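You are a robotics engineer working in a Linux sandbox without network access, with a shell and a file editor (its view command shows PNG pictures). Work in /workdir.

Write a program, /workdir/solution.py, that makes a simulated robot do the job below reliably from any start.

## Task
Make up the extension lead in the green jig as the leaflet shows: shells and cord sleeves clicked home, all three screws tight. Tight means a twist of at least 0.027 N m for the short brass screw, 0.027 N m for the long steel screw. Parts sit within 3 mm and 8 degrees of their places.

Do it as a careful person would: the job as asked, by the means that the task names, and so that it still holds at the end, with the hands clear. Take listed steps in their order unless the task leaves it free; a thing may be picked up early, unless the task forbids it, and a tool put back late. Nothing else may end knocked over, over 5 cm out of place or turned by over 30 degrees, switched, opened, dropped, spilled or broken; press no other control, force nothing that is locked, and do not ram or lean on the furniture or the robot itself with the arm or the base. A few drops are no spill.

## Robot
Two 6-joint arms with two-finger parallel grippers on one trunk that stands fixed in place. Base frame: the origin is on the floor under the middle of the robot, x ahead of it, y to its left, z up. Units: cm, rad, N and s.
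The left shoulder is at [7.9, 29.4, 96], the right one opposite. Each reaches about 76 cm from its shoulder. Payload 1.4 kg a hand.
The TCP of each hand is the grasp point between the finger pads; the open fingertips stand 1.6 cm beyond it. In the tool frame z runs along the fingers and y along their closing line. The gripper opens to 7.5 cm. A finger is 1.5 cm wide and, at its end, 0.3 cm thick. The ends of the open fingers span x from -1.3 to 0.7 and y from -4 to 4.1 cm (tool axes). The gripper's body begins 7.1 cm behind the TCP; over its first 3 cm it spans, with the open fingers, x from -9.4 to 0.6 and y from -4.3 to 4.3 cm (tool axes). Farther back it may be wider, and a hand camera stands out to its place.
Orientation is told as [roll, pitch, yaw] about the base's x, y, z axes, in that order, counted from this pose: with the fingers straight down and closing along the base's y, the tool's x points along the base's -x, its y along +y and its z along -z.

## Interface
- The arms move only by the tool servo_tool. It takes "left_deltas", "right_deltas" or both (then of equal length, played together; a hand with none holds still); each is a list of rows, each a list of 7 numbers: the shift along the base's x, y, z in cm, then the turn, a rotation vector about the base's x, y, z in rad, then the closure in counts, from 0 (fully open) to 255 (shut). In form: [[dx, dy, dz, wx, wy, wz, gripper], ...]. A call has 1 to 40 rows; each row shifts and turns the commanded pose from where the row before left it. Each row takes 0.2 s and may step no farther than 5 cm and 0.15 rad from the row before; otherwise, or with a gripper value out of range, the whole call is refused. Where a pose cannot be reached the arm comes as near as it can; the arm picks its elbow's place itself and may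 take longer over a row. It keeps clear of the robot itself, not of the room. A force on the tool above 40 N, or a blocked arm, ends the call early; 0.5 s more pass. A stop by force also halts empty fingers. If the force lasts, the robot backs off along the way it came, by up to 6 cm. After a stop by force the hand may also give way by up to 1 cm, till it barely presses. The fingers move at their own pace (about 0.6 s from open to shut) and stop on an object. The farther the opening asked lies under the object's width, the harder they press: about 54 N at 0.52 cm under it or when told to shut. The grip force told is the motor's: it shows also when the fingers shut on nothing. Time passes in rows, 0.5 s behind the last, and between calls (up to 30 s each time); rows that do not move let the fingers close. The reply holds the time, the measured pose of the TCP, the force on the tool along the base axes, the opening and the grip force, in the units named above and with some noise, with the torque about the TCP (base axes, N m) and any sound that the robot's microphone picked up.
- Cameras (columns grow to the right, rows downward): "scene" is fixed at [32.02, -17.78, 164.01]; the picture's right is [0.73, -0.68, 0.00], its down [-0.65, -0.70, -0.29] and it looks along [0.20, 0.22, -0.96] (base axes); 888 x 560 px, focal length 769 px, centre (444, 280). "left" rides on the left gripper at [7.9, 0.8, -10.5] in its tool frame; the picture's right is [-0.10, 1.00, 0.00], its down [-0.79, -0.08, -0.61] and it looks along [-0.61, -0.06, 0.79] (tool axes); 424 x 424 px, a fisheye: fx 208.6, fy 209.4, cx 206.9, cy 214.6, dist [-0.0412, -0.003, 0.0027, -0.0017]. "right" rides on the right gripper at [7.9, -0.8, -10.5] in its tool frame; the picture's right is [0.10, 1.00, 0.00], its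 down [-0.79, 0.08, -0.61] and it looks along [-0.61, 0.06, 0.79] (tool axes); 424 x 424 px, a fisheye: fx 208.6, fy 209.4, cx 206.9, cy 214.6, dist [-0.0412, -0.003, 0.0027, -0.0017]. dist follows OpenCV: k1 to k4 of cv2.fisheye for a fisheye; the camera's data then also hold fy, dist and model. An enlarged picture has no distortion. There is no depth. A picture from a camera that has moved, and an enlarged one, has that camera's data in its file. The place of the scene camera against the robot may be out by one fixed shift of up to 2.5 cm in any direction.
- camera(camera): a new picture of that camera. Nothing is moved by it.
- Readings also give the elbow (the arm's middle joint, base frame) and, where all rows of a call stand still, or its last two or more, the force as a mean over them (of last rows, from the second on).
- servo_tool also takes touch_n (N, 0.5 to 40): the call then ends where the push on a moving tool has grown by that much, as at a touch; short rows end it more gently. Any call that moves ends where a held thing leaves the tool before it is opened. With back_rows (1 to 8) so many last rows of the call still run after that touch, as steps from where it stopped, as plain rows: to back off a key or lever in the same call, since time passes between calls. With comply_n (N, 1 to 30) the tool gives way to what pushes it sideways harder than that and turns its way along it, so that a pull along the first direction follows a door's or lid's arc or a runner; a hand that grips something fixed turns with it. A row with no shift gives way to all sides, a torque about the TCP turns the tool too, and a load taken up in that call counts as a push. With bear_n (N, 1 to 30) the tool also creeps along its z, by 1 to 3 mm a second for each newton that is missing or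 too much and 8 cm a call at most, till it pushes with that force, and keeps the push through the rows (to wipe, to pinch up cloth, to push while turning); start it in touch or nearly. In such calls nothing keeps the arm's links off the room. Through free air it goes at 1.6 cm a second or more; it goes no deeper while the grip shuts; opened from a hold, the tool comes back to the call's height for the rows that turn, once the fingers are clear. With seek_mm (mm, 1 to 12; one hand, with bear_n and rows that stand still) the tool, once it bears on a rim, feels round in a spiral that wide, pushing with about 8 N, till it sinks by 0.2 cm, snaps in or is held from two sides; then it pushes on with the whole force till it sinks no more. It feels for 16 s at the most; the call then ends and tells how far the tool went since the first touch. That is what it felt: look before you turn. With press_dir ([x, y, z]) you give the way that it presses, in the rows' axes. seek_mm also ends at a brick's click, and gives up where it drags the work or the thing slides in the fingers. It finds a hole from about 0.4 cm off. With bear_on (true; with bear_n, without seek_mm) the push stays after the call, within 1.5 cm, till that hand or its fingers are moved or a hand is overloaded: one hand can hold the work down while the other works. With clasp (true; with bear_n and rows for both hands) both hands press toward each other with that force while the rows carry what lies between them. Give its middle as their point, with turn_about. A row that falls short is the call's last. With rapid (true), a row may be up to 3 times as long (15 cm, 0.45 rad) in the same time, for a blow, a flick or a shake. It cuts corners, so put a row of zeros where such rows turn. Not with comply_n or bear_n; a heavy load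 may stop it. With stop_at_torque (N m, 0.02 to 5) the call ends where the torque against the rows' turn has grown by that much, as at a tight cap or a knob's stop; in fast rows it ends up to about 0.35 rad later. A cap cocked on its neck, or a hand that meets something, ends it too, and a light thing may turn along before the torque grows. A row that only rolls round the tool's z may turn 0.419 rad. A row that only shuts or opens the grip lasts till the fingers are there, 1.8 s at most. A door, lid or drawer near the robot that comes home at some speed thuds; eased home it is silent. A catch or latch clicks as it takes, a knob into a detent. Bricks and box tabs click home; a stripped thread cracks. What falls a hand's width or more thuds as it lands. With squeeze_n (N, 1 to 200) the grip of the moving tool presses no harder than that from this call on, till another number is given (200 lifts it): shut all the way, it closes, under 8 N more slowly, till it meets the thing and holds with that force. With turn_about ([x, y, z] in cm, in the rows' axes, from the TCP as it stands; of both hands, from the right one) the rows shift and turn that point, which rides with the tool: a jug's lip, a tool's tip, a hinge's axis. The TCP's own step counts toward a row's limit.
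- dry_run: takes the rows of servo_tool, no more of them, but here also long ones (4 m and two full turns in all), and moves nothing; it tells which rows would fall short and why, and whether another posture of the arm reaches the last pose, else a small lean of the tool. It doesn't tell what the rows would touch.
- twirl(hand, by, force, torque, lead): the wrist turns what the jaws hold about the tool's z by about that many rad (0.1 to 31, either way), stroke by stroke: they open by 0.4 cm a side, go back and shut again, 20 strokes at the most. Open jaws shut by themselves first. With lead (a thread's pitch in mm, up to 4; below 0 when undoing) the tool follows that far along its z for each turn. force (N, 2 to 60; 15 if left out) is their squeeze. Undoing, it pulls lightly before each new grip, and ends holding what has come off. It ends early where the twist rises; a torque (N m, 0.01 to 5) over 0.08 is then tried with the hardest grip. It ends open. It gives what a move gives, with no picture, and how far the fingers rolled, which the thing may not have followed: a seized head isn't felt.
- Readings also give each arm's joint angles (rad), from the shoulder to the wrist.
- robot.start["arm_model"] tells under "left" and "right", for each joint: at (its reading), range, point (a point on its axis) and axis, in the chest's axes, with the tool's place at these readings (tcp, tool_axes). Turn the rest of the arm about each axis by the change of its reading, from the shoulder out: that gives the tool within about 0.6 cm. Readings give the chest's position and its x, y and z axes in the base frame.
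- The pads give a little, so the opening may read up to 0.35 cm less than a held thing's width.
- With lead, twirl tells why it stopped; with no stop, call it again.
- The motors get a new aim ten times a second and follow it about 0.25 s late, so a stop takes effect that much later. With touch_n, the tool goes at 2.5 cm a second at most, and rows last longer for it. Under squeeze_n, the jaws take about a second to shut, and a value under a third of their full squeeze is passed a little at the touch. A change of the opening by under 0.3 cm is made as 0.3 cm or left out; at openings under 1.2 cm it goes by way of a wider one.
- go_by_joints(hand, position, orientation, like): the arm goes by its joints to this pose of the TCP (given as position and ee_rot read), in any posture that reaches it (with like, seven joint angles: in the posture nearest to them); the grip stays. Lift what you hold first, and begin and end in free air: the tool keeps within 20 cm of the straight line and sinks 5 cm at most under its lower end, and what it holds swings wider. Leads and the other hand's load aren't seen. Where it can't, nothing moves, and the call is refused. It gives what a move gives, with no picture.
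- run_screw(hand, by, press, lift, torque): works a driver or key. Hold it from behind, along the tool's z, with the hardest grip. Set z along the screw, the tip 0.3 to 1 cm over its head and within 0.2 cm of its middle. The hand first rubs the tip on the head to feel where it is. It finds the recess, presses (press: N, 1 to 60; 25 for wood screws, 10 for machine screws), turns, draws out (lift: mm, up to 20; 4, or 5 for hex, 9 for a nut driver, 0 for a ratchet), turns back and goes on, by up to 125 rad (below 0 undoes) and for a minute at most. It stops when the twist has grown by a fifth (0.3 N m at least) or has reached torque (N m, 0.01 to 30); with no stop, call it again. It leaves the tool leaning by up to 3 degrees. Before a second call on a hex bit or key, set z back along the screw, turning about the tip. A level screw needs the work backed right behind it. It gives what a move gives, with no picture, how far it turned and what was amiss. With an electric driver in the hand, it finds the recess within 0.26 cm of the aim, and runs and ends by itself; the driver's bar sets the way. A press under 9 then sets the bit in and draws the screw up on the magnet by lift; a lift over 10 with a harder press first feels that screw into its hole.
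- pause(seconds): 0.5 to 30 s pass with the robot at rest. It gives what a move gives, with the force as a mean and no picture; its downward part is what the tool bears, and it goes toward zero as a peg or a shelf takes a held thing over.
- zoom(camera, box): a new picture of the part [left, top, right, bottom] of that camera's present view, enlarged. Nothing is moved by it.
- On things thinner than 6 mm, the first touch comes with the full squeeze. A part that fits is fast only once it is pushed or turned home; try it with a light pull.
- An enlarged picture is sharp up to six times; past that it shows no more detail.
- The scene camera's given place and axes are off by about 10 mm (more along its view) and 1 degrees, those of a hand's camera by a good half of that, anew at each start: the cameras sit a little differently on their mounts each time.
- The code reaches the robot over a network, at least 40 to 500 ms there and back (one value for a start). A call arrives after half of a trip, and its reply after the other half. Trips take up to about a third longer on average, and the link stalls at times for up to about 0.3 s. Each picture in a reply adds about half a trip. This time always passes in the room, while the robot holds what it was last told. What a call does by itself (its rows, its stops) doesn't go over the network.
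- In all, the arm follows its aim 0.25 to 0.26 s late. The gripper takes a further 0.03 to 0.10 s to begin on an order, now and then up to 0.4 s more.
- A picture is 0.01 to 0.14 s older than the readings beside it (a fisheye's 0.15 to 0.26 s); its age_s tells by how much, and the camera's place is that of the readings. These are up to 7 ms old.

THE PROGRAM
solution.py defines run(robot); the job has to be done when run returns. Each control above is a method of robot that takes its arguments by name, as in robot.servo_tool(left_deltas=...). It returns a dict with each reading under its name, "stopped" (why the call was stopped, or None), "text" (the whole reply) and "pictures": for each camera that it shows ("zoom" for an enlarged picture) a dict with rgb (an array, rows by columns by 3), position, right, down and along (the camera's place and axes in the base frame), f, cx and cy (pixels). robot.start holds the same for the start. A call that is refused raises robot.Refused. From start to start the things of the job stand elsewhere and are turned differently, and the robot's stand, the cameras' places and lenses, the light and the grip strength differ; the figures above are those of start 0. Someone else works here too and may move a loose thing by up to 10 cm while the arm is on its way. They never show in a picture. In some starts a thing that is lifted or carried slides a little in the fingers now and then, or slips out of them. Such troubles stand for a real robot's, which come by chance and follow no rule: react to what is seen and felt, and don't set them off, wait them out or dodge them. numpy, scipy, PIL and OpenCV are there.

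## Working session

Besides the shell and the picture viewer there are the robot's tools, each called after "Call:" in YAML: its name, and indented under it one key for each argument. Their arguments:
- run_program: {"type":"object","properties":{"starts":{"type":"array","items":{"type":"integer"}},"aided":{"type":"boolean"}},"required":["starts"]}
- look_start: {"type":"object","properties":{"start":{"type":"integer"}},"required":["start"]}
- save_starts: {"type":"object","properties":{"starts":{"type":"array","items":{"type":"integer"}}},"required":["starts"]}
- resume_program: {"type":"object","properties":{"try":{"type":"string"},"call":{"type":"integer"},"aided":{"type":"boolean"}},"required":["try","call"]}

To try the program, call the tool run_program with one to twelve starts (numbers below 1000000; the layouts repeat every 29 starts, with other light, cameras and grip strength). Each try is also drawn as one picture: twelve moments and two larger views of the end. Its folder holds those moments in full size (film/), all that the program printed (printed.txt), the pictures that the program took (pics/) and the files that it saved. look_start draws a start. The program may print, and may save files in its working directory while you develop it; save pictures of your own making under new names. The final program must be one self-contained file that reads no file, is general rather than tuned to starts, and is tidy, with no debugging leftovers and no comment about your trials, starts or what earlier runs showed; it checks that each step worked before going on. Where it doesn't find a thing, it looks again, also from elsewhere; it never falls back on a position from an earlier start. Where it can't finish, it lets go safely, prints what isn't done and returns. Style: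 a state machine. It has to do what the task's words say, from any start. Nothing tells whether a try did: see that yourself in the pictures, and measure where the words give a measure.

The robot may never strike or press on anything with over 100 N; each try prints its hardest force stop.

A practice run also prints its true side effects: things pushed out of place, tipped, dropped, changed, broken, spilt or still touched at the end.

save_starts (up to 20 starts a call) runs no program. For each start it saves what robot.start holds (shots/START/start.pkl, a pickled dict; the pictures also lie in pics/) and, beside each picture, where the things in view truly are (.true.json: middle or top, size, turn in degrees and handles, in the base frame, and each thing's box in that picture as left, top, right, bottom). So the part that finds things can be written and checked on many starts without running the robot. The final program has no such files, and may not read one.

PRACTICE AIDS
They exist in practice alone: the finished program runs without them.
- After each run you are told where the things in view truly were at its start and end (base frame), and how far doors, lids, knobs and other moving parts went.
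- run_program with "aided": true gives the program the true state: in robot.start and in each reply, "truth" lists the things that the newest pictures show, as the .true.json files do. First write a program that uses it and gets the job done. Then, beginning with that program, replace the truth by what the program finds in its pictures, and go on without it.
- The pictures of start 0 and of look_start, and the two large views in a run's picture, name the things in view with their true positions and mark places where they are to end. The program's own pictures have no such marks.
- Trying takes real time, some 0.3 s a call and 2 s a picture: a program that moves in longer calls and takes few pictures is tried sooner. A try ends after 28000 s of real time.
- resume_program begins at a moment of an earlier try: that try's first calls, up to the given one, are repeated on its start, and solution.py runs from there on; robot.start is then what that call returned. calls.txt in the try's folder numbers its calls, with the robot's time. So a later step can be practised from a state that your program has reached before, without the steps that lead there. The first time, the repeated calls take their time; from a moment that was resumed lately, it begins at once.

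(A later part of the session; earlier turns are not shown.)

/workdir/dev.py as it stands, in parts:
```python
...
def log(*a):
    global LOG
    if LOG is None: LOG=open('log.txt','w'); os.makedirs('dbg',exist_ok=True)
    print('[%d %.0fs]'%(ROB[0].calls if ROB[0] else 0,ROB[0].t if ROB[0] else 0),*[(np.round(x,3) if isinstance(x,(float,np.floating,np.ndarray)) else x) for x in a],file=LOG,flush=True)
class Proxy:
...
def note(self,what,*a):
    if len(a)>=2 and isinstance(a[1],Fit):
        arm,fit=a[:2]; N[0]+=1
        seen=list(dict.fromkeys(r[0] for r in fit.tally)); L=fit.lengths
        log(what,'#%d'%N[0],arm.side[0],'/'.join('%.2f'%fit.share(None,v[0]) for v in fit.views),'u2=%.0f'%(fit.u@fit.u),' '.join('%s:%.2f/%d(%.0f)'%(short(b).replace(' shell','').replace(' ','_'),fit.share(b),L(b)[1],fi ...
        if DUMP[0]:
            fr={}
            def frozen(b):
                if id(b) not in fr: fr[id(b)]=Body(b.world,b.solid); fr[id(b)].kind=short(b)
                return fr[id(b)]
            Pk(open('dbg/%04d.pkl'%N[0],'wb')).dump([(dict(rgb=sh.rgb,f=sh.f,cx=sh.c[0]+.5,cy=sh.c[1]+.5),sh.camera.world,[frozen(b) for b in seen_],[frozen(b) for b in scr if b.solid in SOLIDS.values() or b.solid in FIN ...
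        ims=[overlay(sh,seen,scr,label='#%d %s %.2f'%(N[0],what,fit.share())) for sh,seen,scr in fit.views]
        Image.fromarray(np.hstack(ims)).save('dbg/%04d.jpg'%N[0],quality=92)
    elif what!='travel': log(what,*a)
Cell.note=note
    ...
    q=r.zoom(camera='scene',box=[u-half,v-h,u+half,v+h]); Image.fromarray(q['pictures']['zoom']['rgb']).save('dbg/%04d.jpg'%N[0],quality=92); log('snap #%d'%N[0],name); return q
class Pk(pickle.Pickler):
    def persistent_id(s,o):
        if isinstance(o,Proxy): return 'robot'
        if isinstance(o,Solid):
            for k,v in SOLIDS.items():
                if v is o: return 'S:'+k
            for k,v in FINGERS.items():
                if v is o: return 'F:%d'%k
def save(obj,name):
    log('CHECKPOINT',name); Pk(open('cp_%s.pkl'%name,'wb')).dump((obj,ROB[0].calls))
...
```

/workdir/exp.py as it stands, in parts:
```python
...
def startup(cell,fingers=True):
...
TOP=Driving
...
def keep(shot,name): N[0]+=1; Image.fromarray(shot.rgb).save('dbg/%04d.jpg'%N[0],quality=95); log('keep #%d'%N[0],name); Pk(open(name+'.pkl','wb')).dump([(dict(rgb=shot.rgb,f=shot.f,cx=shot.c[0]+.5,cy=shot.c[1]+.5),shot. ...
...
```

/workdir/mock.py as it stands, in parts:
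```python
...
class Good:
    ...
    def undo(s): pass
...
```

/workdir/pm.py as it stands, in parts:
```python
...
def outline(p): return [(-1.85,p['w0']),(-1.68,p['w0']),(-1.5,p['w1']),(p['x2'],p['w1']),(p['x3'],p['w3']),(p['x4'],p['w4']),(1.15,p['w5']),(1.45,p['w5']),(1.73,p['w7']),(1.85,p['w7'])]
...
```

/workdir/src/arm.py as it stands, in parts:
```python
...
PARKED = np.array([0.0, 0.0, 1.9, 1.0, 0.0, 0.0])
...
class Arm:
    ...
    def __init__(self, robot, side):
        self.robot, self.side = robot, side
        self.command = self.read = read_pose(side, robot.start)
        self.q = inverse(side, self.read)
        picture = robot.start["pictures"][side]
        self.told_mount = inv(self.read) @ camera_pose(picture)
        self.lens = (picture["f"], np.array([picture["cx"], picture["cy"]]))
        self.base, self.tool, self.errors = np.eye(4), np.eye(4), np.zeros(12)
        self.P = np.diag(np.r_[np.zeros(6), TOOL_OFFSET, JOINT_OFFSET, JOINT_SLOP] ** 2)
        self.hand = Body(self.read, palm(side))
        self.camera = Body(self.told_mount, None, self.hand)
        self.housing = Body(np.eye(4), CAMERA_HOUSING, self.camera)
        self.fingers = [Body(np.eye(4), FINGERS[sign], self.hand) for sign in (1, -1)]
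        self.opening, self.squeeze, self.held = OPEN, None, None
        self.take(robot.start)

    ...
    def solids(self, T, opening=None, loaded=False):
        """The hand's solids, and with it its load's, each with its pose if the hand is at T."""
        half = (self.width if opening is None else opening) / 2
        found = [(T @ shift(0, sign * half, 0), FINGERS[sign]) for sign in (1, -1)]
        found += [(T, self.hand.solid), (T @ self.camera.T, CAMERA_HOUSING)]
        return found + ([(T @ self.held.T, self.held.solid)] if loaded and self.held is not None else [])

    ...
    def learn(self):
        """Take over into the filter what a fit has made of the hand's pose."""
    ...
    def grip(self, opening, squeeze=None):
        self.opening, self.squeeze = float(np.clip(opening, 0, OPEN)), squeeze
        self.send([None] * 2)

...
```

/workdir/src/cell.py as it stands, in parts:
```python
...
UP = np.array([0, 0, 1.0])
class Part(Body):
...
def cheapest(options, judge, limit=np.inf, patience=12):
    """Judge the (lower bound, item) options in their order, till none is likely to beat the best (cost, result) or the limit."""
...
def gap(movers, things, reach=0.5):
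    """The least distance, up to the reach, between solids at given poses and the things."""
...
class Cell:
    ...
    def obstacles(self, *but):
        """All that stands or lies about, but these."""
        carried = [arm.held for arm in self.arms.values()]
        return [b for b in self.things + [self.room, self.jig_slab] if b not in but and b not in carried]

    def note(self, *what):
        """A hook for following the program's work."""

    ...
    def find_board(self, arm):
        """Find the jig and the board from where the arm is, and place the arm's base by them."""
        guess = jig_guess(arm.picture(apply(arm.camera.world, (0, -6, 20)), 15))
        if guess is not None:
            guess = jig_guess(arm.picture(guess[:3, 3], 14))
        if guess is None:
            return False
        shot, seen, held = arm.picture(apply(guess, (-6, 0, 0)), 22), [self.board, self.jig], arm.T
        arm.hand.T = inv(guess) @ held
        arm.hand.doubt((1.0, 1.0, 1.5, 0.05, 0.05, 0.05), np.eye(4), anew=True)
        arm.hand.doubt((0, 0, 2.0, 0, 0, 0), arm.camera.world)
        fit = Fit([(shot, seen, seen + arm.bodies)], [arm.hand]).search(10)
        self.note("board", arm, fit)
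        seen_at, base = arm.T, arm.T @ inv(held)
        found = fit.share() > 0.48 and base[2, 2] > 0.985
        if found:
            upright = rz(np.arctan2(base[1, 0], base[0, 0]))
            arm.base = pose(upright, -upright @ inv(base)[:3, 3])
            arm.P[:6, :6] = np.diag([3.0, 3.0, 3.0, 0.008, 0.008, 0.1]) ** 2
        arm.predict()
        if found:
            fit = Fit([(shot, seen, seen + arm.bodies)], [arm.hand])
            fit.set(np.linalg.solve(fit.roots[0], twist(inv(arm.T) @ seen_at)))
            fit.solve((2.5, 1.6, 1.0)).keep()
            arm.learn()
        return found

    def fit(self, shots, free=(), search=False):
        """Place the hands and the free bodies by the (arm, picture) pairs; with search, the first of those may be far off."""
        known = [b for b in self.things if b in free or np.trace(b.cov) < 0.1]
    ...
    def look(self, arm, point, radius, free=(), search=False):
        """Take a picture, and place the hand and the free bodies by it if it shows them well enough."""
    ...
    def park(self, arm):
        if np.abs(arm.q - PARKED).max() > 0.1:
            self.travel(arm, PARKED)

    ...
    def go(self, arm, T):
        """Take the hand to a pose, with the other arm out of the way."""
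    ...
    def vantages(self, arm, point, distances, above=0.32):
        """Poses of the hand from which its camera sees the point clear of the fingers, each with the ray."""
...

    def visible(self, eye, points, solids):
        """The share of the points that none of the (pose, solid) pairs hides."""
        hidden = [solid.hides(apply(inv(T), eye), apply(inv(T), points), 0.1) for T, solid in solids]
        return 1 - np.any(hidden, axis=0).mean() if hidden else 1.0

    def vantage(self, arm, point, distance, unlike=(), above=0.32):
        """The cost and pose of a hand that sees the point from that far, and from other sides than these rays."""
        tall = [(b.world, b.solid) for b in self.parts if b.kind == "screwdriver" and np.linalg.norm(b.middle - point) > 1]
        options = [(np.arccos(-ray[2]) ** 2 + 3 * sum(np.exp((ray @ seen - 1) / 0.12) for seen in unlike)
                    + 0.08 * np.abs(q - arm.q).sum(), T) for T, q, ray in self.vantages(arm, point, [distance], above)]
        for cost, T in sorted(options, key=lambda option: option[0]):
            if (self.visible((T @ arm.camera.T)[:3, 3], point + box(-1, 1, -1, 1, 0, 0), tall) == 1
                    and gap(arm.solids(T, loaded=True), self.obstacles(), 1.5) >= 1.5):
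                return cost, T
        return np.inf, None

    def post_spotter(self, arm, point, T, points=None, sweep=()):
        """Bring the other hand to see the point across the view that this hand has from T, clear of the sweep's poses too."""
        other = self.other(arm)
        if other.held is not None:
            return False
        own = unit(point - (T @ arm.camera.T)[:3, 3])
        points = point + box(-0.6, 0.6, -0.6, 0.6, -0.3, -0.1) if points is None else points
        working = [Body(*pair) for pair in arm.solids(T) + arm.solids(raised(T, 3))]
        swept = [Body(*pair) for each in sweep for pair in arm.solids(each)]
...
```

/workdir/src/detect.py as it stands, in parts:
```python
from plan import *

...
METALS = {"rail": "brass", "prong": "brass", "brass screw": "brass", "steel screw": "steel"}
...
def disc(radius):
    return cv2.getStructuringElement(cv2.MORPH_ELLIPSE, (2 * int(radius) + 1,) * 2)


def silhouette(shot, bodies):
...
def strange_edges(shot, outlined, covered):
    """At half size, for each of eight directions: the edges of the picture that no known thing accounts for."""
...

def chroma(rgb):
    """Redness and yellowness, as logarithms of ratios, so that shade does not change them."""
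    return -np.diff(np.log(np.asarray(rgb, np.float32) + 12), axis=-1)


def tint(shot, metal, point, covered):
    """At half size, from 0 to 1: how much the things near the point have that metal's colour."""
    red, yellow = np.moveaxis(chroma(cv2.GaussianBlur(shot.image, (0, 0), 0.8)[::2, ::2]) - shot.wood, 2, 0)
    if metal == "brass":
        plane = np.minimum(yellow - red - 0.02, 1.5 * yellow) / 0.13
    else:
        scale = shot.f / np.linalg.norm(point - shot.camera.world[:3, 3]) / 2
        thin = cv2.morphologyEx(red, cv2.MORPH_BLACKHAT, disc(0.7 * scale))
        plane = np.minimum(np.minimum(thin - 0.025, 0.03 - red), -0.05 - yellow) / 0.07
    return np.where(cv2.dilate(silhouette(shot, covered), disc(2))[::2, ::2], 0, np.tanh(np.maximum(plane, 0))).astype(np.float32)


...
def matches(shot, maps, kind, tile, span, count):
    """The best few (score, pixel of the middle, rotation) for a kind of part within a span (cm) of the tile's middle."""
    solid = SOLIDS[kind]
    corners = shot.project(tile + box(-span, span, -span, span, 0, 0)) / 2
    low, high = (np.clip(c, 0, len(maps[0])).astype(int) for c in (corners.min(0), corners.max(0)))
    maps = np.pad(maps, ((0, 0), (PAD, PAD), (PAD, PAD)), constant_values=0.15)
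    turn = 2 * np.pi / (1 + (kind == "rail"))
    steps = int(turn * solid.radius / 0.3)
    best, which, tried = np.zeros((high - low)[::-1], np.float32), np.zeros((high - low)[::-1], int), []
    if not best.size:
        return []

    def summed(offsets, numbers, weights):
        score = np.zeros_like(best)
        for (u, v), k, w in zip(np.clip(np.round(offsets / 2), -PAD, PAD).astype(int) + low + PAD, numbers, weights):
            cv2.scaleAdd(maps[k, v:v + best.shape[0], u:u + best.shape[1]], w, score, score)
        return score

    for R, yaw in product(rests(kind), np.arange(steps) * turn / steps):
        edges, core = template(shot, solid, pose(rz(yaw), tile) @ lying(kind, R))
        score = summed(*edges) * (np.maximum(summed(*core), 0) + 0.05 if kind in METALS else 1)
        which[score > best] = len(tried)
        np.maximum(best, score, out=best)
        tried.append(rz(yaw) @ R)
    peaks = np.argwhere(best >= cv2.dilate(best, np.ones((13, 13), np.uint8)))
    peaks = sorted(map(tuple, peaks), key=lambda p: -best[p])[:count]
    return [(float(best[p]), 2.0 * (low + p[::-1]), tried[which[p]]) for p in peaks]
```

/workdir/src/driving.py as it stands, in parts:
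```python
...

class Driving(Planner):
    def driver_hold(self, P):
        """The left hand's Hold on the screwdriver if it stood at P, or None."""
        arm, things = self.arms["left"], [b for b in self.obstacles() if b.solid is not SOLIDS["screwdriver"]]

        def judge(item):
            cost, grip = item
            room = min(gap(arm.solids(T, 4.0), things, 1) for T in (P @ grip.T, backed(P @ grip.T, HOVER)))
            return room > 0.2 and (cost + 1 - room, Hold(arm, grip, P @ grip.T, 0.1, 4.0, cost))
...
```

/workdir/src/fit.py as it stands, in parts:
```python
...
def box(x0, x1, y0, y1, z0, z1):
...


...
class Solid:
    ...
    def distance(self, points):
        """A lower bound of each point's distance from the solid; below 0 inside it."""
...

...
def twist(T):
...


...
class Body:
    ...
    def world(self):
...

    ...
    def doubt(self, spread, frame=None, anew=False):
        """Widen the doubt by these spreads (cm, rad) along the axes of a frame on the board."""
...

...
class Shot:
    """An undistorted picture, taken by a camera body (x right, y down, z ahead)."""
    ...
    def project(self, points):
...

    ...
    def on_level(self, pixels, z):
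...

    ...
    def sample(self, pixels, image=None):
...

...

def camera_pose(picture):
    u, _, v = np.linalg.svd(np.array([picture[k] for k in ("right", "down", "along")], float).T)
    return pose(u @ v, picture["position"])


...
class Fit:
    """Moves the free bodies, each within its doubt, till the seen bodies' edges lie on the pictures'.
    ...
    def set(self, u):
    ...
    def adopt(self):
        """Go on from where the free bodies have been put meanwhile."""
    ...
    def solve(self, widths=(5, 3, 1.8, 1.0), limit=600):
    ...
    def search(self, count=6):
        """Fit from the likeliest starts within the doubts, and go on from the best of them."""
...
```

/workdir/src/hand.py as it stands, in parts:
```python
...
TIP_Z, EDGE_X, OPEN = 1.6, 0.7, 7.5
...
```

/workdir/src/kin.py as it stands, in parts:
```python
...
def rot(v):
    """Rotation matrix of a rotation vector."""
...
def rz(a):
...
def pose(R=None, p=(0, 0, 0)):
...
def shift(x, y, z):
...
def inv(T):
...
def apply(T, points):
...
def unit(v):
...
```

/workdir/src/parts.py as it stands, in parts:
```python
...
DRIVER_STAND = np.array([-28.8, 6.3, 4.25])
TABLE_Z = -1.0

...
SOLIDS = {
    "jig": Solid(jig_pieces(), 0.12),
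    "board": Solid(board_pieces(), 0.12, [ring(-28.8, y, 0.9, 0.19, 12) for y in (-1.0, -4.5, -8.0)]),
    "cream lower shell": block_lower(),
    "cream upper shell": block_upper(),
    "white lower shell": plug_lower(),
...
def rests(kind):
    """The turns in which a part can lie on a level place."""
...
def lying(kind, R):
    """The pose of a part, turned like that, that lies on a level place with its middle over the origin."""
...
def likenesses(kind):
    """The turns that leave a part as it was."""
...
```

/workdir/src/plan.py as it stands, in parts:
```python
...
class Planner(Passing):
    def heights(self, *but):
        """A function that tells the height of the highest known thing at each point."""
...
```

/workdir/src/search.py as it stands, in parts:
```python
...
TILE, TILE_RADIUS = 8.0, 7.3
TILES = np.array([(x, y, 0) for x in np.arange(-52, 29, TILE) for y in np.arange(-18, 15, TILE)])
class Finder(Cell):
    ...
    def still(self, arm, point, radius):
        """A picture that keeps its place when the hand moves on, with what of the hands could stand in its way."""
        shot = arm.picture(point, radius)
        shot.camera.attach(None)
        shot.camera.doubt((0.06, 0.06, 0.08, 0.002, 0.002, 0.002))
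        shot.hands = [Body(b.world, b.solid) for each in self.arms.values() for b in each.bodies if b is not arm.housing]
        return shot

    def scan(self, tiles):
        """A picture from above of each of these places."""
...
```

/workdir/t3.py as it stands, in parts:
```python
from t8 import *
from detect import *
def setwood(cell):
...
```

View /workdir/pics/a.png

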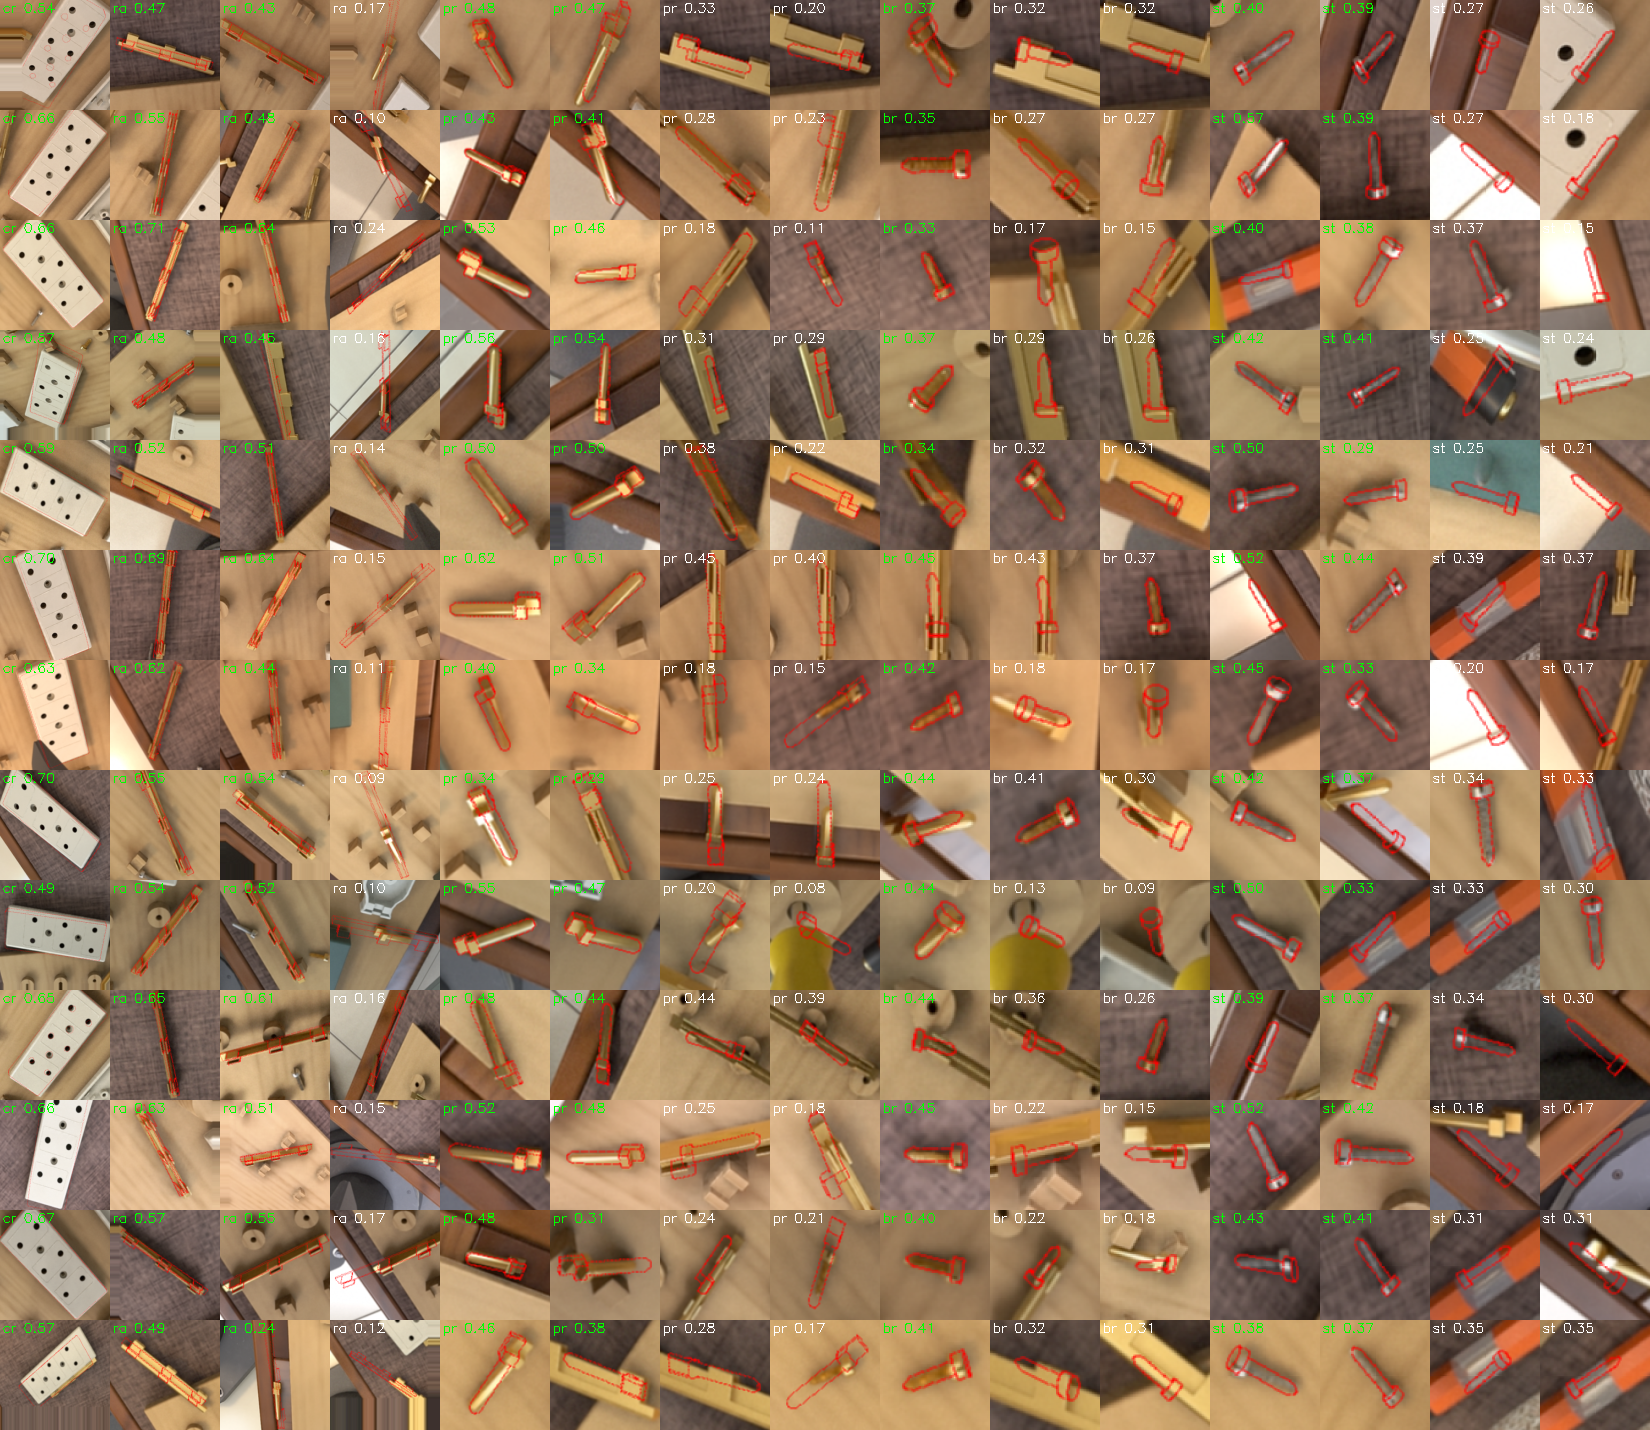

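```bash
cd /workdir; python3 - <<'E'
import re
def sub(fn,a,b,n=1):
    s=open(fn).read(); assert a in s,(fn,a); open(fn,'w').write(s.replace(a,b) if n==0 else s.replace(a,b,n))
s=open('src/detect.py').read()
a=s.index("def chroma"); b=s.index("def tint")
ch=s[a:b]; s=s[:a]+s[b:]
s=s.replace('''    turn = 2 * np.pi / (1 + (kind == "rail"))
    steps = int(turn * solid.radius / 0.3)
''','''    steps = int(2 * np.pi * solid.radius / 0.3)
''').replace("np.arange(steps) * turn / steps","np.arange(steps) * 2 * np.pi / steps")
s+='''

def metal_share(shot, part, screens):
    """How much of the part's picture has the colour of its metal."""
    if part.kind not in METALS:
        return 1.0
    inside = cv2.erode(silhouette(shot, [part]), disc(2))[::2, ::2] > 0
    return tint(shot, METALS[part.kind], part.middle, screens)[inside].mean() if inside.any() else 0.0


class Detecting(Planner):
    def resting(self, kind, R, point, ray, height):
        """A part, turned like that, on the line of sight through the point, with the doubt that the ground there leaves."""
        solid = SOLIDS[kind]
        rest = lying(kind, R)
        under = apply(rest, solid.outline[::len(solid.outline) // 60]) * (1.1, 1.1, 0)
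        lift, low, high = apply(rest, solid.middle)[2], 0.0, 0.0
        for _ in range(3):
            middle = point + ray * ((low + high) / 2 + lift - point[2]) / ray[2]
            levels = height(middle + under)
            low, high = levels.min(), levels.max()
        part = Part(kind, shift(*middle - (0, 0, lift)) @ rest)
        step = 0.4 * (high - low)
        tilt = 0.03 + min(step / solid.radius, 0.25)
        part.doubt((0.2, 0.2, 0.04, tilt, tilt, 0.05 + 0.1 / solid.radius), pose(None, middle))
        return part.doubt((0, 0, step, 0, 0, 0), pose(rot(np.cross(UP, -ray)), middle))

    def clues(self, kind, shots):
        """Guesses (rotation, point, line of sight) at where a part of that kind lies, the likeliest first."""
        found, height = [], self.heights()
        for tile, shot in shots:
            covered = [b for b in self.parts if b.parent is None or b.parent.solid in SOLIDS.values()] + shot.hands
            plane = tint(shot, METALS.get(kind), tile, covered)
            if kind not in METALS or cv2.blur(plane, (4, 4)).max() > 0.4:
                maps = strange_edges(shot, [self.board, self.jig], covered) + [plane]
                for score, pixel, R in matches(shot, maps, kind, tile, TILE / 2 + 0.3, 3):
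                    ray = unit(shot.rays(pixel))
                    point = self.resting(kind, R, shot.on_level(pixel, 0), ray, height).middle
                    if point[1] > TABLE_EDGE - 0.5 and score > (0.12 if kind in METALS else 0.33):
                        found.append((score, R, point, ray))
        self.note("clues", kind, [(round(c[0], 2), *map(int, c[2][:2])) for c in sorted(found, key=lambda clue: -clue[0])[:6]])
        return [clue[1:] for clue in sorted(found, key=lambda clue: -clue[0])]

    def close_ups(self, part):
        """Pictures of a part's place from near by: from above, and from two other sides."""
        rays, point = [], part.middle
        points = apply(part.world, part.solid.outline[::len(part.solid.outline) // 20]) + 0.15 * UP
        for _ in range(3):
            views = [(*self.vantage(arm, point, 16 + part.solid.radius, rays, points=points), arm) for arm in self.arms.values() if arm.held is None]
            _, T, arm = min(views, key=lambda view: view[0] + 0.3 * (np.abs(view[2].q - PARKED).max() < 0.1))
            if T is None:
                return
            arm.grip(OPEN)
            self.go(arm, T)
            self.look(arm, np.clip(point, (-35, -9, 0), (35, 9, 0)), 9)
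            rays.append(unit(point - arm.camera.world[:3, 3]))
            yield self.still(arm, point, part.solid.radius + 1.4)

    def best_pose(self, guesses, shots):
        """The evidence for the best of the guessed parts, and that part, fitted to the pictures."""
        cameras = [shot.camera for shot in shots[1:]]

        def views(part):
            return [(shot, [part], self.obstacles(self.room, self.jig_slab) + shot.hands) for shot in shots]

        tried = []
        for part in guesses:
            whole = Fit(views(part), [part] + cameras)
            fit = Fit(views(part)[:1], [part]).search(3).keep()
            tried.append((fit.evidence() - 0.4 * fit.u @ fit.u, part, whole))
        best = []
        for _, part, whole in sorted(tried, key=lambda t: -t[0])[:4]:
            for view in views(part)[1:]:
                part.cov = part.cov * 3
                Fit([view], [part, view[0].camera]).search(3).keep()
            whole.adopt().solve((2.5, 1.6, 1.0))
            best.append((whole.evidence() - 0.4 * whole.u @ whole.u, part, whole, whole.u))
            whole.undo()
            for camera, root in zip(cameras, whole.roots[1:]):
                camera.cov = root @ root.T
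        evidence, part, whole, u = max(best, key=lambda t: t[0])
        whole.set(u)
        whole.keep()
        self.note("examined", self.arms["left"], whole, [round(t[0], 1) for t in best])
        return evidence / len(shots), part

    def examine(self, kind, R, point, ray):
        """The part, if close looks bear out the clue; else None."""
        height = self.heights()
        yaw = next(np.arctan2(*(R @ rest.T)[1::-1, 0]) for rest in rests(kind) if (R @ rest.T)[2, 2] > 0.999)
        turns = [rz(yaw + flip) @ rest for rest in rests(kind) for flip in (0, np.pi)]
        turns = [A for k, A in enumerate(turns) if not any(np.allclose(A, B @ S[:3, :3]) for B in turns[:k] for S in likenesses(kind))]
        guesses = [self.resting(kind, turn, point, ray, height) for turn in turns]
        shots = list(self.close_ups(guesses[0]))
        if not shots:
            return None
        self.note("closeups", guesses, shots)
        evidence, part = self.best_pose(guesses, shots)
        colour = np.mean([metal_share(shot, part, self.obstacles(self.room, self.jig_slab, self.board, self.jig)) for shot in shots])
        self.note("found", kind, evidence, colour, twist(part.T))
        return part if evidence > 6 and colour > 0.25 else None

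    def locate(self, kind, shots, count=1):
        """Add up to that many parts of the kind to the known ones, by the clues in the pictures."""
        found, tried = [], []
        for R, point, ray in self.clues(kind, shots):
            if len(found) == count or len(tried) > count + 5:
                break
            if all(np.linalg.norm(point - old) > 0.8 for old in tried) and all(b.solid.distance(apply(inv(b.T), [point]))[0] > 0.35 for b in found):
                tried.append(point)
                part = self.examine(kind, R, point, ray)
                if part is not None:
                    found.append(part)
                    self.parts.append(part)
        return found
'''
open('src/detect.py','w').write(s)
sub('src/fit.py','def camera_pose(picture):',ch+'def camera_pose(picture):')
sub('src/parts.py','TABLE_Z = -1.0','TABLE_Z, TABLE_EDGE = -1.0, -12.7')
sub('src/cell.py','''            arm.learn()
        return found
''','''            arm.learn()
            bare = shot.project(np.array(list(product(np.arange(-26, 14, 0.5), (-9.8, -9.3), [0]))))
            arm.wood = np.median(chroma(shot.sample(bare[shot.inside(bare)][None])[0]), axis=0)
        return found
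''')
sub('src/arm.py','self.opening, self.squeeze, self.held = OPEN, None, None','self.opening, self.squeeze, self.held, self.wood = OPEN, None, None, None')
sub('src/search.py','''        shot.hands =''','''        shot.wood = arm.wood
        shot.hands =''')
s=open('src/cell.py').read()
a=s.index("    def vantage(self"); b=s.index("    def post_spotter")
s=s[:a]+'''    def vantage(self, arm, point, distance, unlike=(), above=0.32, points=None):
        """The cost and pose of a hand that sees the point, or the points, from that far and from other sides than these rays."""
        if points is None:
            points = point + box(-1, 1, -1, 1, 0, 0)
            screens = [b for b in self.parts if b.kind == "screwdriver" and np.linalg.norm(b.middle - point) > 1]
        else:
            screens = self.obstacles(self.room, self.jig_slab)

        def judge(item):
            cost, T = item
            seen = self.visible((T @ arm.camera.T)[:3, 3], points, [(b.world, b.solid) for b in screens], 0)
            return gap(arm.solids(T, loaded=True), self.obstacles(), 1.5) >= 1.5 and (cost + 3 * (1 - seen), T)

        options = [(np.arccos(-ray[2]) ** 2 + 3 * sum(np.exp((ray @ seen - 1) / 0.12) for seen in unlike)
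                    + 0.08 * np.abs(q - arm.q).sum(), T) for T, q, ray in self.vantages(arm, point, [distance], above)]
        return cheapest([(option[0], option) for option in options], judge, patience=30)

'''+s[b:]
s=s.replace('''    def visible(self, eye, points, solids):''','''    def visible(self, eye, points, solids, grow=0.1):''').replace("apply(inv(T), points), 0.1) for T","apply(inv(T), points), grow) for T")
open('src/cell.py','w').write(s)
sub('src/driving.py','from plan import *','from detect import *'); sub('src/driving.py','class Driving(Planner)','class Driving(Detecting)')
sub('dev.py',"    elif what!='travel': log(what,*a)","""    elif what=='closeups':
        N[0]+=1; log('closeups #%d'%N[0]); sh=self.__dict__.pop('shots',None); Pk(open('dbg/cu%04d.pkl'%N[0],'wb')).dump(((self,*a),0)); self.shots=sh
    elif what!='travel': log(what,*a)""")
sub('dev.py',"class Pk(pickle.Pickler):","""def _getstate(s): d=dict(s.__dict__); d.pop('image'); return d
def _setstate(s,d): s.__dict__.update(d); s.image=cv2.GaussianBlur(s.rgb.astype(np.float32),(0,0),0.7)
Shot.__getstate__=_getstate; Shot.__setstate__=_setstate
class Pk(pickle.Pickler):""")
E
grep -n "def apply" -A3 src/kin.py; cat mock.py | head -60
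cat > solution.py <<'E'
import sys; sys.path.insert(0,'/workdir')
from exp import *
def run(robot):
    cell=TOP(Proxy(robot)); startup(cell); log('real',time.time()-T0)
    shots=cell.scan([t for t in TILES if -45<t[0]<0 and -11<t[1]<7]); log('real',time.time()-T0)
    cell.shots=shots; save(cell,'scan'); cell.shots=None
    for kind,n in (('cream upper shell',1),('rail',2),('prong',2),('brass screw',1),('steel screw',2)):
        got=cell.locate(kind,shots,n); log('LOCATED',kind,len(got),time.time()-T0,time.process_time())
    for arm in cell.arms.values(): cell.park(arm)
    save(cell,'located')
E
```

```text
52:def apply(T, points):
53-    return np.asarray(points, float) @ T[:3, :3].T + T[:3, 3]
54-
55-
"""a perfect kinematic stand-in for the robot, to catch slips in the code before a real try"""
from exp import *
class Mock:
    Refused=ValueError
    def __init__(s,start,cell=None):
        s.start=start; s.cell=cell; s.t=0
        s.T={k:(cell.arms[k].command if cell else read_pose(k,start)) for k in SIDES}; s.w={k:7.5 for k in SIDES}
    def reply(s):
        r=dict(time_s=s.t,stopped=None,text='snap, snap')
        for k,T in s.T.items():
            a=Rotation.from_matrix(T[:3,:3]@DOWN.T).as_euler('xyz')
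            r.update({k+'_position':T[:3,3].copy(),k+'_ee_rot':a,k+'_grip_width':s.w[k],k+'_grip_force':20.*(s.w[k]<1),k+'_ft_force':np.zeros(3),k+'_torque':np.zeros(3)})
        return r
    def servo_tool(s,left_deltas=(),right_deltas=(),**o):
        for k,rows in (('left',left_deltas),('right',right_deltas)):
            assert len(rows)<=40
            for r in rows:
                assert np.linalg.norm(r[:3])<=5 and np.linalg.norm(r[3:6])<=.15 and 0<=r[6]<=255,r
                s.T[k]=pose(rot(r[3:6])@s.T[k][:3,:3],s.T[k][:3,3]+r[:3]); s.w[k]=7.5*(1-r[6]/255); s.t+=.2
            if rows and s.w[k]==0: s.w[k]=s.width(k)
        s.t+=1; return s.reply()
    def width(s,k):
        arm=s.cell.arms[k]; T=arm.pose_at(inverse(k,s.T[k]))
        for w in np.arange(arm.width,0,-.03):
            if gap(arm.solids(T,w)[:2],s.cell.parts,.1)<-.03: return w
        return 0.
    def zoom(s,camera,box):
        C=s.T[camera]@s.cell.arms[camera].told_mount if camera!='scene' else np.eye(4)
        return dict(text='',pictures=dict(zoom=dict(rgb=np.zeros((424,424,3),np.uint8),f=600,cx=212,cy=212,position=C[:3,3],right=C[:3,0],down=C[:3,1],along=C[:3,2])))
class Good:
    u=np.zeros(1)
    def share(s,*a): return .7
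    def lengths(s,*a): return 700,1000
    def evidence(s,*a): return 30
    def keep(s): return s
    def undo(s): pass
def mock(run,name):
    import dev,exp
    run=glob.glob('/workdir/runs/*'+run+'*')[-1]; os.chdir('/workdir/runs_off'); m=Mock.__new__(Mock); m.start=pickle.load(open('/workdir/shots/0/start.pkl','rb'))
    cell=load(m,run+'/cp_%s.pkl'%name); cell.__class__=TOP; m.__init__(m.start,cell); Cell.fit=lambda s,*a,**k:Good(); exp.resume=lambda *a:cell; exp.snap=lambda *a,**k:0
    return cell
if __name__=='__main__':
    import re; src=open('/workdir/solution.py').read(); run,name=re.search(r"resume\(robot,'(\w+)','(\w+)'\)",src).groups()
    mock(run,name); g={}; exec(src,g); g['run'](None); print(open('log.txt').read()[-int(sys.argv[1]):] if len(sys.argv)>1 else 'ok')
```

Call:
run_program:
  starts: [12,13]

```text
start 12: the program ran to its end; ended at 515 s after 212 calls; force stops 0; side effects: none; picture: runs/046_start12/film.png
truly, at the start (base frame, cm): brass prong middle [42.6, -3.2, 72.3], turned 98.0 degrees; brass contact rail middle [46.0, 14.5, 73.5], turned -176.0 degrees; brass prong middle [46.3, -0.5, 73.8], turned 112.0 degrees; brass contact rail middle [47.1, 26.1, 72.5], turned 115.0 degrees; white lower shell middle [60.8, -0.5, 74.0], turned -90.0 degrees; cream lower shell middle [61.0, 8.5, 74.0], turned -90.0 degrees; white upper shell middle [54.6, -0.5, 74.0], turned -90.0 degrees; cream upper shell middle [54.3, 8.5, 73.6], turned -90.0 degrees; white cord sleeve middle [57.0, -26.1, 74.0], turned -90.0 degrees; black cord sleeve middle [51.2, -26.6, 74.0], turned -90.0 degrees; short brass screw middle [57.2, 15.9, 73.2], turned -159.0 degrees; long steel screw middle [53.8, 22.1, 72.2], turned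 135.0 degrees; long steel screw middle [57.6, 29.3, 72.2], turned 101.0 degrees; yellow flat screwdriver middle [60.1, 16.8, 79.7], turned -90.0 degrees; green jig middle [53.8, -12.0, 74.4], turned -90.0 degrees; lead work board middle [53.8, -15.0, 74.6], turned -90.0 degrees
truly, at the end (base frame, cm): brass prong middle [42.6, -3.2, 72.3], turned 98.0 degrees; brass contact rail middle [46.0, 14.5, 73.5], turned -176.0 degrees; brass prong middle [46.3, -0.5, 73.8], turned 112.0 degrees; brass contact rail middle [47.1, 26.1, 72.5], turned 115.0 degrees; white lower shell middle [60.8, -0.5, 74.0], turned -90.0 degrees; cream lower shell middle [61.0, 8.5, 74.0], turned -90.0 degrees; white upper shell middle [54.6, -0.5, 74.0], turned -90.0 degrees; cream upper shell middle [54.3, 8.5, 73.6], turned -90.0 degrees; white cord sleeve middle [57.0, -26.1, 74.0], turned -90.0 degrees; black cord sleeve middle [51.2, -26.6, 74.0], turned -90.0 degrees; short brass screw middle [57.2, 15.9, 73.2], turned -159.0 degrees; long steel screw middle [53.8, 22.1, 72.2], turned 135.0 degrees; long steel screw middle [57.6, 29.3, 72.2], turned 101.0 degrees; short grey cord middle [53.8, -39.6, 73.3]; yellow flat screwdriver middle [60.1, 16.8, 79.7], turned -90.0 degrees; lead work board middle [53.8, -15.0, 74.6], turned -90.0 degrees

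start 13: the program ran to its end; ended at 430 s after 185 calls; force stops 0; side effects: none; picture: runs/046_start13/film.png
truly, at the start (base frame, cm): brass prong middle [52.1, 3.1, 73.3], turned 13.0 degrees; brass contact rail middle [46.1, 21.7, 72.9], turned 117.0 degrees; brass contact rail middle [52.8, 27.1, 72.5], turned 12.0 degrees; white lower shell middle [60.8, -0.5, 74.0], turned -90.0 degrees; cream lower shell middle [61.0, 8.5, 74.0], turned -90.0 degrees; white upper shell middle [54.6, -0.5, 74.0], turned -90.0 degrees; cream upper shell middle [51.5, 29.1, 72.6], turned 11.0 degrees; white cord sleeve middle [57.0, -26.1, 74.0], turned -90.0 degrees; black cord sleeve middle [51.2, -26.6, 74.0], turned -90.0 degrees; short brass screw middle [52.2, 7.8, 73.2], turned 160.0 degrees; long steel screw middle [54.4, 6.0, 73.2], turned -65.0 degrees; yellow flat screwdriver middle [60.1, 16.8, 79.7], turned -90.0 degrees; green jig middle [53.8, -12.0, 74.4], turned -90.0 degrees; lead work board middle [53.8, -15.0, 74.6], turned -90.0 degrees; orange tester screwdriver middle [68.0, 20.1, 72.6], turned -12.0 degrees; short grey cord middle [53.8, -39.6, 73.3]
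truly, at the end (base frame, cm): brass prong middle [52.1, 3.1, 73.3], turned 13.0 degrees; brass contact rail middle [46.1, 21.7, 72.9], turned 117.0 degrees; brass prong middle [41.9, -7.2, 72.3], turned 87.0 degrees; brass contact rail middle [52.8, 27.1, 72.5], turned 12.0 degrees; white lower shell middle [60.8, -0.5, 74.0], turned -90.0 degrees; cream lower shell middle [61.0, 8.5, 74.0], turned -90.0 degrees; white upper shell middle [54.6, -0.5, 74.0], turned -90.0 degrees; cream upper shell middle [51.5, 29.1, 72.6], turned 11.0 degrees; white cord sleeve middle [57.0, -26.1, 74.0], turned -90.0 degrees; black cord sleeve middle [51.2, -26.6, 74.0], turned -90.0 degrees; short brass screw middle [52.2, 7.8, 73.2], turned 160.0 degrees; long steel screw middle [56.9, 15.6, 73.2], turned 165.0 degrees; long steel screw middle [54.4, 6.0, 73.2], turned -65.0 degrees; short grey cord middle [53.8, -39.6, 73.3]; yellow flat screwdriver middle [60.1, 16.8, 79.7], turned -90.0 degrees; lead work board middle [53.8, -15.0, 74.6], turned -90.0 degrees
```

```bash
cd /workdir; for r in $(ls -d runs/* | tail -2); do echo $r; grep -E "real|clues|examined|found|LOCATED|STOP" $r/log.txt | sed 's/np.float64//g' | cut -c1-170; done
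```

```text
runs/046_start12
[53 134s] real 68.477
[89 177s] real 90.544
[89 177s] clues cream upper shell [(0.67, -20, 0), (0.53, -18, 0), (0.52, -20, 0), (0.49, -16, 0), (0.44, -22, 0), (0.41, -24, 0)]
[102 217s] examined #27 l 0.87/0.87/0.84 u2=2 cream_upper:0.86/2807(217) | c:0.04,-0.01,0.01,-1.0,-0.5,0.0 [(216.4), (211.8), (211.0), (140.6)]
[102 217s] found cream upper shell 72.128 1.0 [-20.52    0.502   0.011  -0.017  -0.008   0.001]
[102 217s] LOCATED cream upper shell 1 118.933 52.34
[102 217s] clues rail [(0.56, -38, -6), (0.54, -26, -7), (0.53, -38, -6), (0.52, -26, -8), (0.42, -39, -6), (0.42, -39, -7)]
[114 256s] examined #32 l 0.55/0.43/0.44 u2=2 rail:0.47/5282(98) | r:0.05,0.03,0.03,-0.5,0.1,-2.8 [(97.1), (65.4), (-14.9), (-6.4)]
[114 256s] found rail 32.383 0.802 [-38.117  -6.722  -0.418  -0.002   0.012  -2.708]
[126 286s] examined #37 l 0.51/0.49/0.46 u2=4 rail:0.49/5168(105) | r:0.04,0.24,0.53,1.3,-0.1,2.1 [(103.0), (60.5), (19.5), (-21.7)]
[126 286s] found rail 34.334 0.876 [-26.486  -7.823   0.579   0.018   0.017   1.649]
[126 286s] LOCATED rail 2 163.95 77.442
[126 286s] clues prong [(0.53, -8, -11), (0.32, -11, -7), (0.29, -11, -7), (0.28, -9, -11), (0.26, -11, -7), (0.21, -28, 3)]
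[138 322s] examined #42 l 0.54/0.64/0.53 u2=3 prong:0.57/1741(91) | p:0.02,0.08,0.03,1.2,0.1,1.5 [(90.0), (27.5), (14.8), (17.0)]
[138 322s] found prong 29.996 0.643 [ -8.839 -11.248  -0.728  -0.236  -0.042  -2.997]
[150 350s] examined #47 l 0.30/0.12/0.15 u2=13 prong:0.19/1290(-14) | p:0.32,-0.04,0.44,7.8,-0.8,16.4 [(-24.6), (-19.1), (-35.7), (-21.2)]
[150 350s] found prong -6.371 0.434 [-11.642  -7.679   0.439  -0.717   2.987  -0.185]
[162 386s] examined #52 l 0.25/0.33/0.19 u2=9 prong:0.25/899(0) | p:0.51,0.15,-0.15,9.7,-1.6,-6.1 [(-4.6), (-25.3), (-3.5), (-8.1)]
[162 386s] found prong -1.151 0.329 [-28.122   4.175   0.098  -0.796  -1.383   1.523]
[162 386s] LOCATED prong 1 226.227 110.556
[162 386s] clues brass screw [(0.46, -11, -7), (0.42, -28, 3), (0.38, -11, -7), (0.37, -27, 3), (0.27, -11, -7), (0.24, -11, -7)]
[174 419s] examined #57 l 0.15/0.19/0.17 u2=3 brass_screw:0.17/499(-10) | b:-0.31,-0.02,0.18,1.3,-10.6,-3.9 [(-21.1), (-11.2)]
[174 419s] found brass screw -3.74 0.436 [-10.386  -7.068   0.007  -1.811  -0.842  -1.738]
[187 450s] examined #62 l 0.49/0.50/0.59 u2=3 brass_screw:0.53/904(53) | b:-0.00,0.19,0.04,-0.8,1.5,-0.3 [(52.2), (-3.9)]
[187 450s] found brass screw 17.408 0.877 [-28.162   4.071   0.297  -0.842  -1.246  -0.976]
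[187 450s] LOCATED brass screw 1 259.096 122.653
[187 450s] clues steel screw [(0.45, -34, 0), (0.39, -41, 3), (0.37, 0, -5), (0.35, 0, -5), (0.34, 0, -5), (0.33, -34, 0)]
[199 482s] examined #67 l 0.37/0.48/0.40 u2=3 steel_screw:0.42/1044(35) | s:-0.01,-0.13,-0.07,9.3,-0.5,0.9 [(34.0), (-5.1)]
[199 482s] found steel screw 11.318 0.854 [-33.466   0.608  -0.73   -1.68   -0.698  -1.811]
[211 508s] examined #72 l 0.38/0.53/0.51 u2=2 steel_screw:0.47/1046(47) | s:-0.00,0.10,-0.04,-6.4,0.1,0.5 [(45.7), (-13.5)]
[211 508s] found steel screw 15.249 0.748 [-40.497   4.025  -0.721  -2.012  -0.186  -2.19 ]
[211 508s] LOCATED steel screw 2 291.232 135.17
runs/046_start13
[53 127s] real 68.636
[86 163s] real 88.617
[86 163s] clues cream upper shell [(0.57, -40, -1), (0.57, -40, -2), (0.48, -41, -2), (0.48, -41, 0), (0.44, -2, 12), (0.43, -40, -3)]
[98 194s] examined #26 l 0.91/0.83/0.87 u2=17 cream_upper:0.87/3242(233) | c:-0.60,0.29,0.05,0.0,0.0,1.1 [(203.9), (204.9), (226.6), (137.2)]
[98 194s] found cream upper shell 75.52 1.0 [-41.029  -2.281  -0.95    0.      0.      1.765]
[98 194s] LOCATED cream upper shell 1 112.014 49.29
[98 194s] clues rail [(0.55, -33, -7), (0.53, -33, -7), (0.49, -39, 0), (0.48, -33, -7), (0.43, -39, 0), (0.24, -31, -6)]
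[110 233s] examined #31 l 0.55/0.52/0.55 u2=5 rail:0.54/4721(124) | r:-0.21,0.09,0.00,1.0,4.1,-10.5 [(122.0), (61.6), (32.8), (26.8)]
[110 233s] found rail 40.651 0.888 [-33.647  -7.648  -0.165   0.68   -2.002  -2.043]
[122 262s] examined #36 l 0.64/0.55/0.51 u2=4 rail:0.58/4455(133) | r:-0.05,-0.03,-0.54,1.8,-1.1,-4.7 [(131.0), (127.7), (42.8), (50.3)]
[122 262s] found rail 43.679 0.551 [-39.09   -1.018  -0.395   0.039   0.015   1.771]
[122 262s] LOCATED rail 2 160.435 77.222
[122 262s] clues prong [(0.58, -4, -11), (0.47, -15, -1), (0.46, -15, -1), (0.17, -19, -1), (0.14, -20, -2), (0.14, -20, -2)]
[134 295s] examined #41 l 0.65/0.57/0.65 u2=6 prong:0.62/1814(109) | p:-0.02,-0.01,0.01,-2.1,-1.0,-9.4 [(106.8), (37.8), (29.1), (25.0)]
[134 295s] found prong 35.584 0.828 [ -4.816 -11.875  -0.759   0.273  -0.021   3.072]
[147 329s] examined #46 l 0.70/0.50/0.69 u2=3 prong:0.63/1763(109) | p:0.03,-0.04,0.02,-1.6,-0.6,-8.2 [(107.5), (47.2), (52.5), (44.7)]
[147 329s] found prong 35.832 0.855 [-15.172  -1.73    0.264   0.15   -0.126   1.8  ]
[147 329s] LOCATED prong 2 202.261 99.478
[147 329s] clues brass screw [(0.42, -19, -1), (0.4, -19, -1), (0.35, -19, -1), (0.28, -19, -1)]
[159 359s] examined #51 l 0.46/0.58/0.61 u2=3 brass_screw:0.55/921(58) | b:0.00,-0.09,-0.01,2.9,1.3,-0.7 [(57.0), (-6.6)]
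[159 359s] found brass screw 19.001 0.929 [-19.613  -0.909   0.294  -1.332  -0.958  -1.547]
[159 359s] LOCATED brass screw 1 217.503 105.768
[159 359s] clues steel screw [(0.38, -27, 3), (0.36, -27, 2), (0.36, -29, 13), (0.35, -18, 0), (0.35, -18, 0), (0.33, -28, 13)]
[172 390s] examined #56 l 0.30/0.56/0.62 u2=13 steel_screw:0.48/1021(49) | s:0.07,0.11,-0.17,2.8,2.1,0.7 [(44.1), (-6.4)]
[172 390s] found steel screw 14.691 0.614 [-27.223   3.777   0.342  -1.301  -0.987  -1.463]
[184 422s] examined #61 l 0.42/0.55/0.53 u2=5 steel_screw:0.50/1033(53) | s:0.02,-0.18,-0.01,7.0,0.9,-0.5 [(51.2), (1.9)]
[184 422s] found steel screw 17.056 0.547 [-18.794   0.147   0.309   0.335  -1.441   0.338]
[184 422s] LOCATED steel screw 2 255.793 122.732
```

```bash
cd /workdir; cp runs/046_start12/dbg/0047.jpg pics/a.png 2>/dev/null; python3 -c "
from PIL import Image; Image.open('runs/046_start12/dbg/0047.jpg').save('pics/a.png')"
```

```text
(no output)
```

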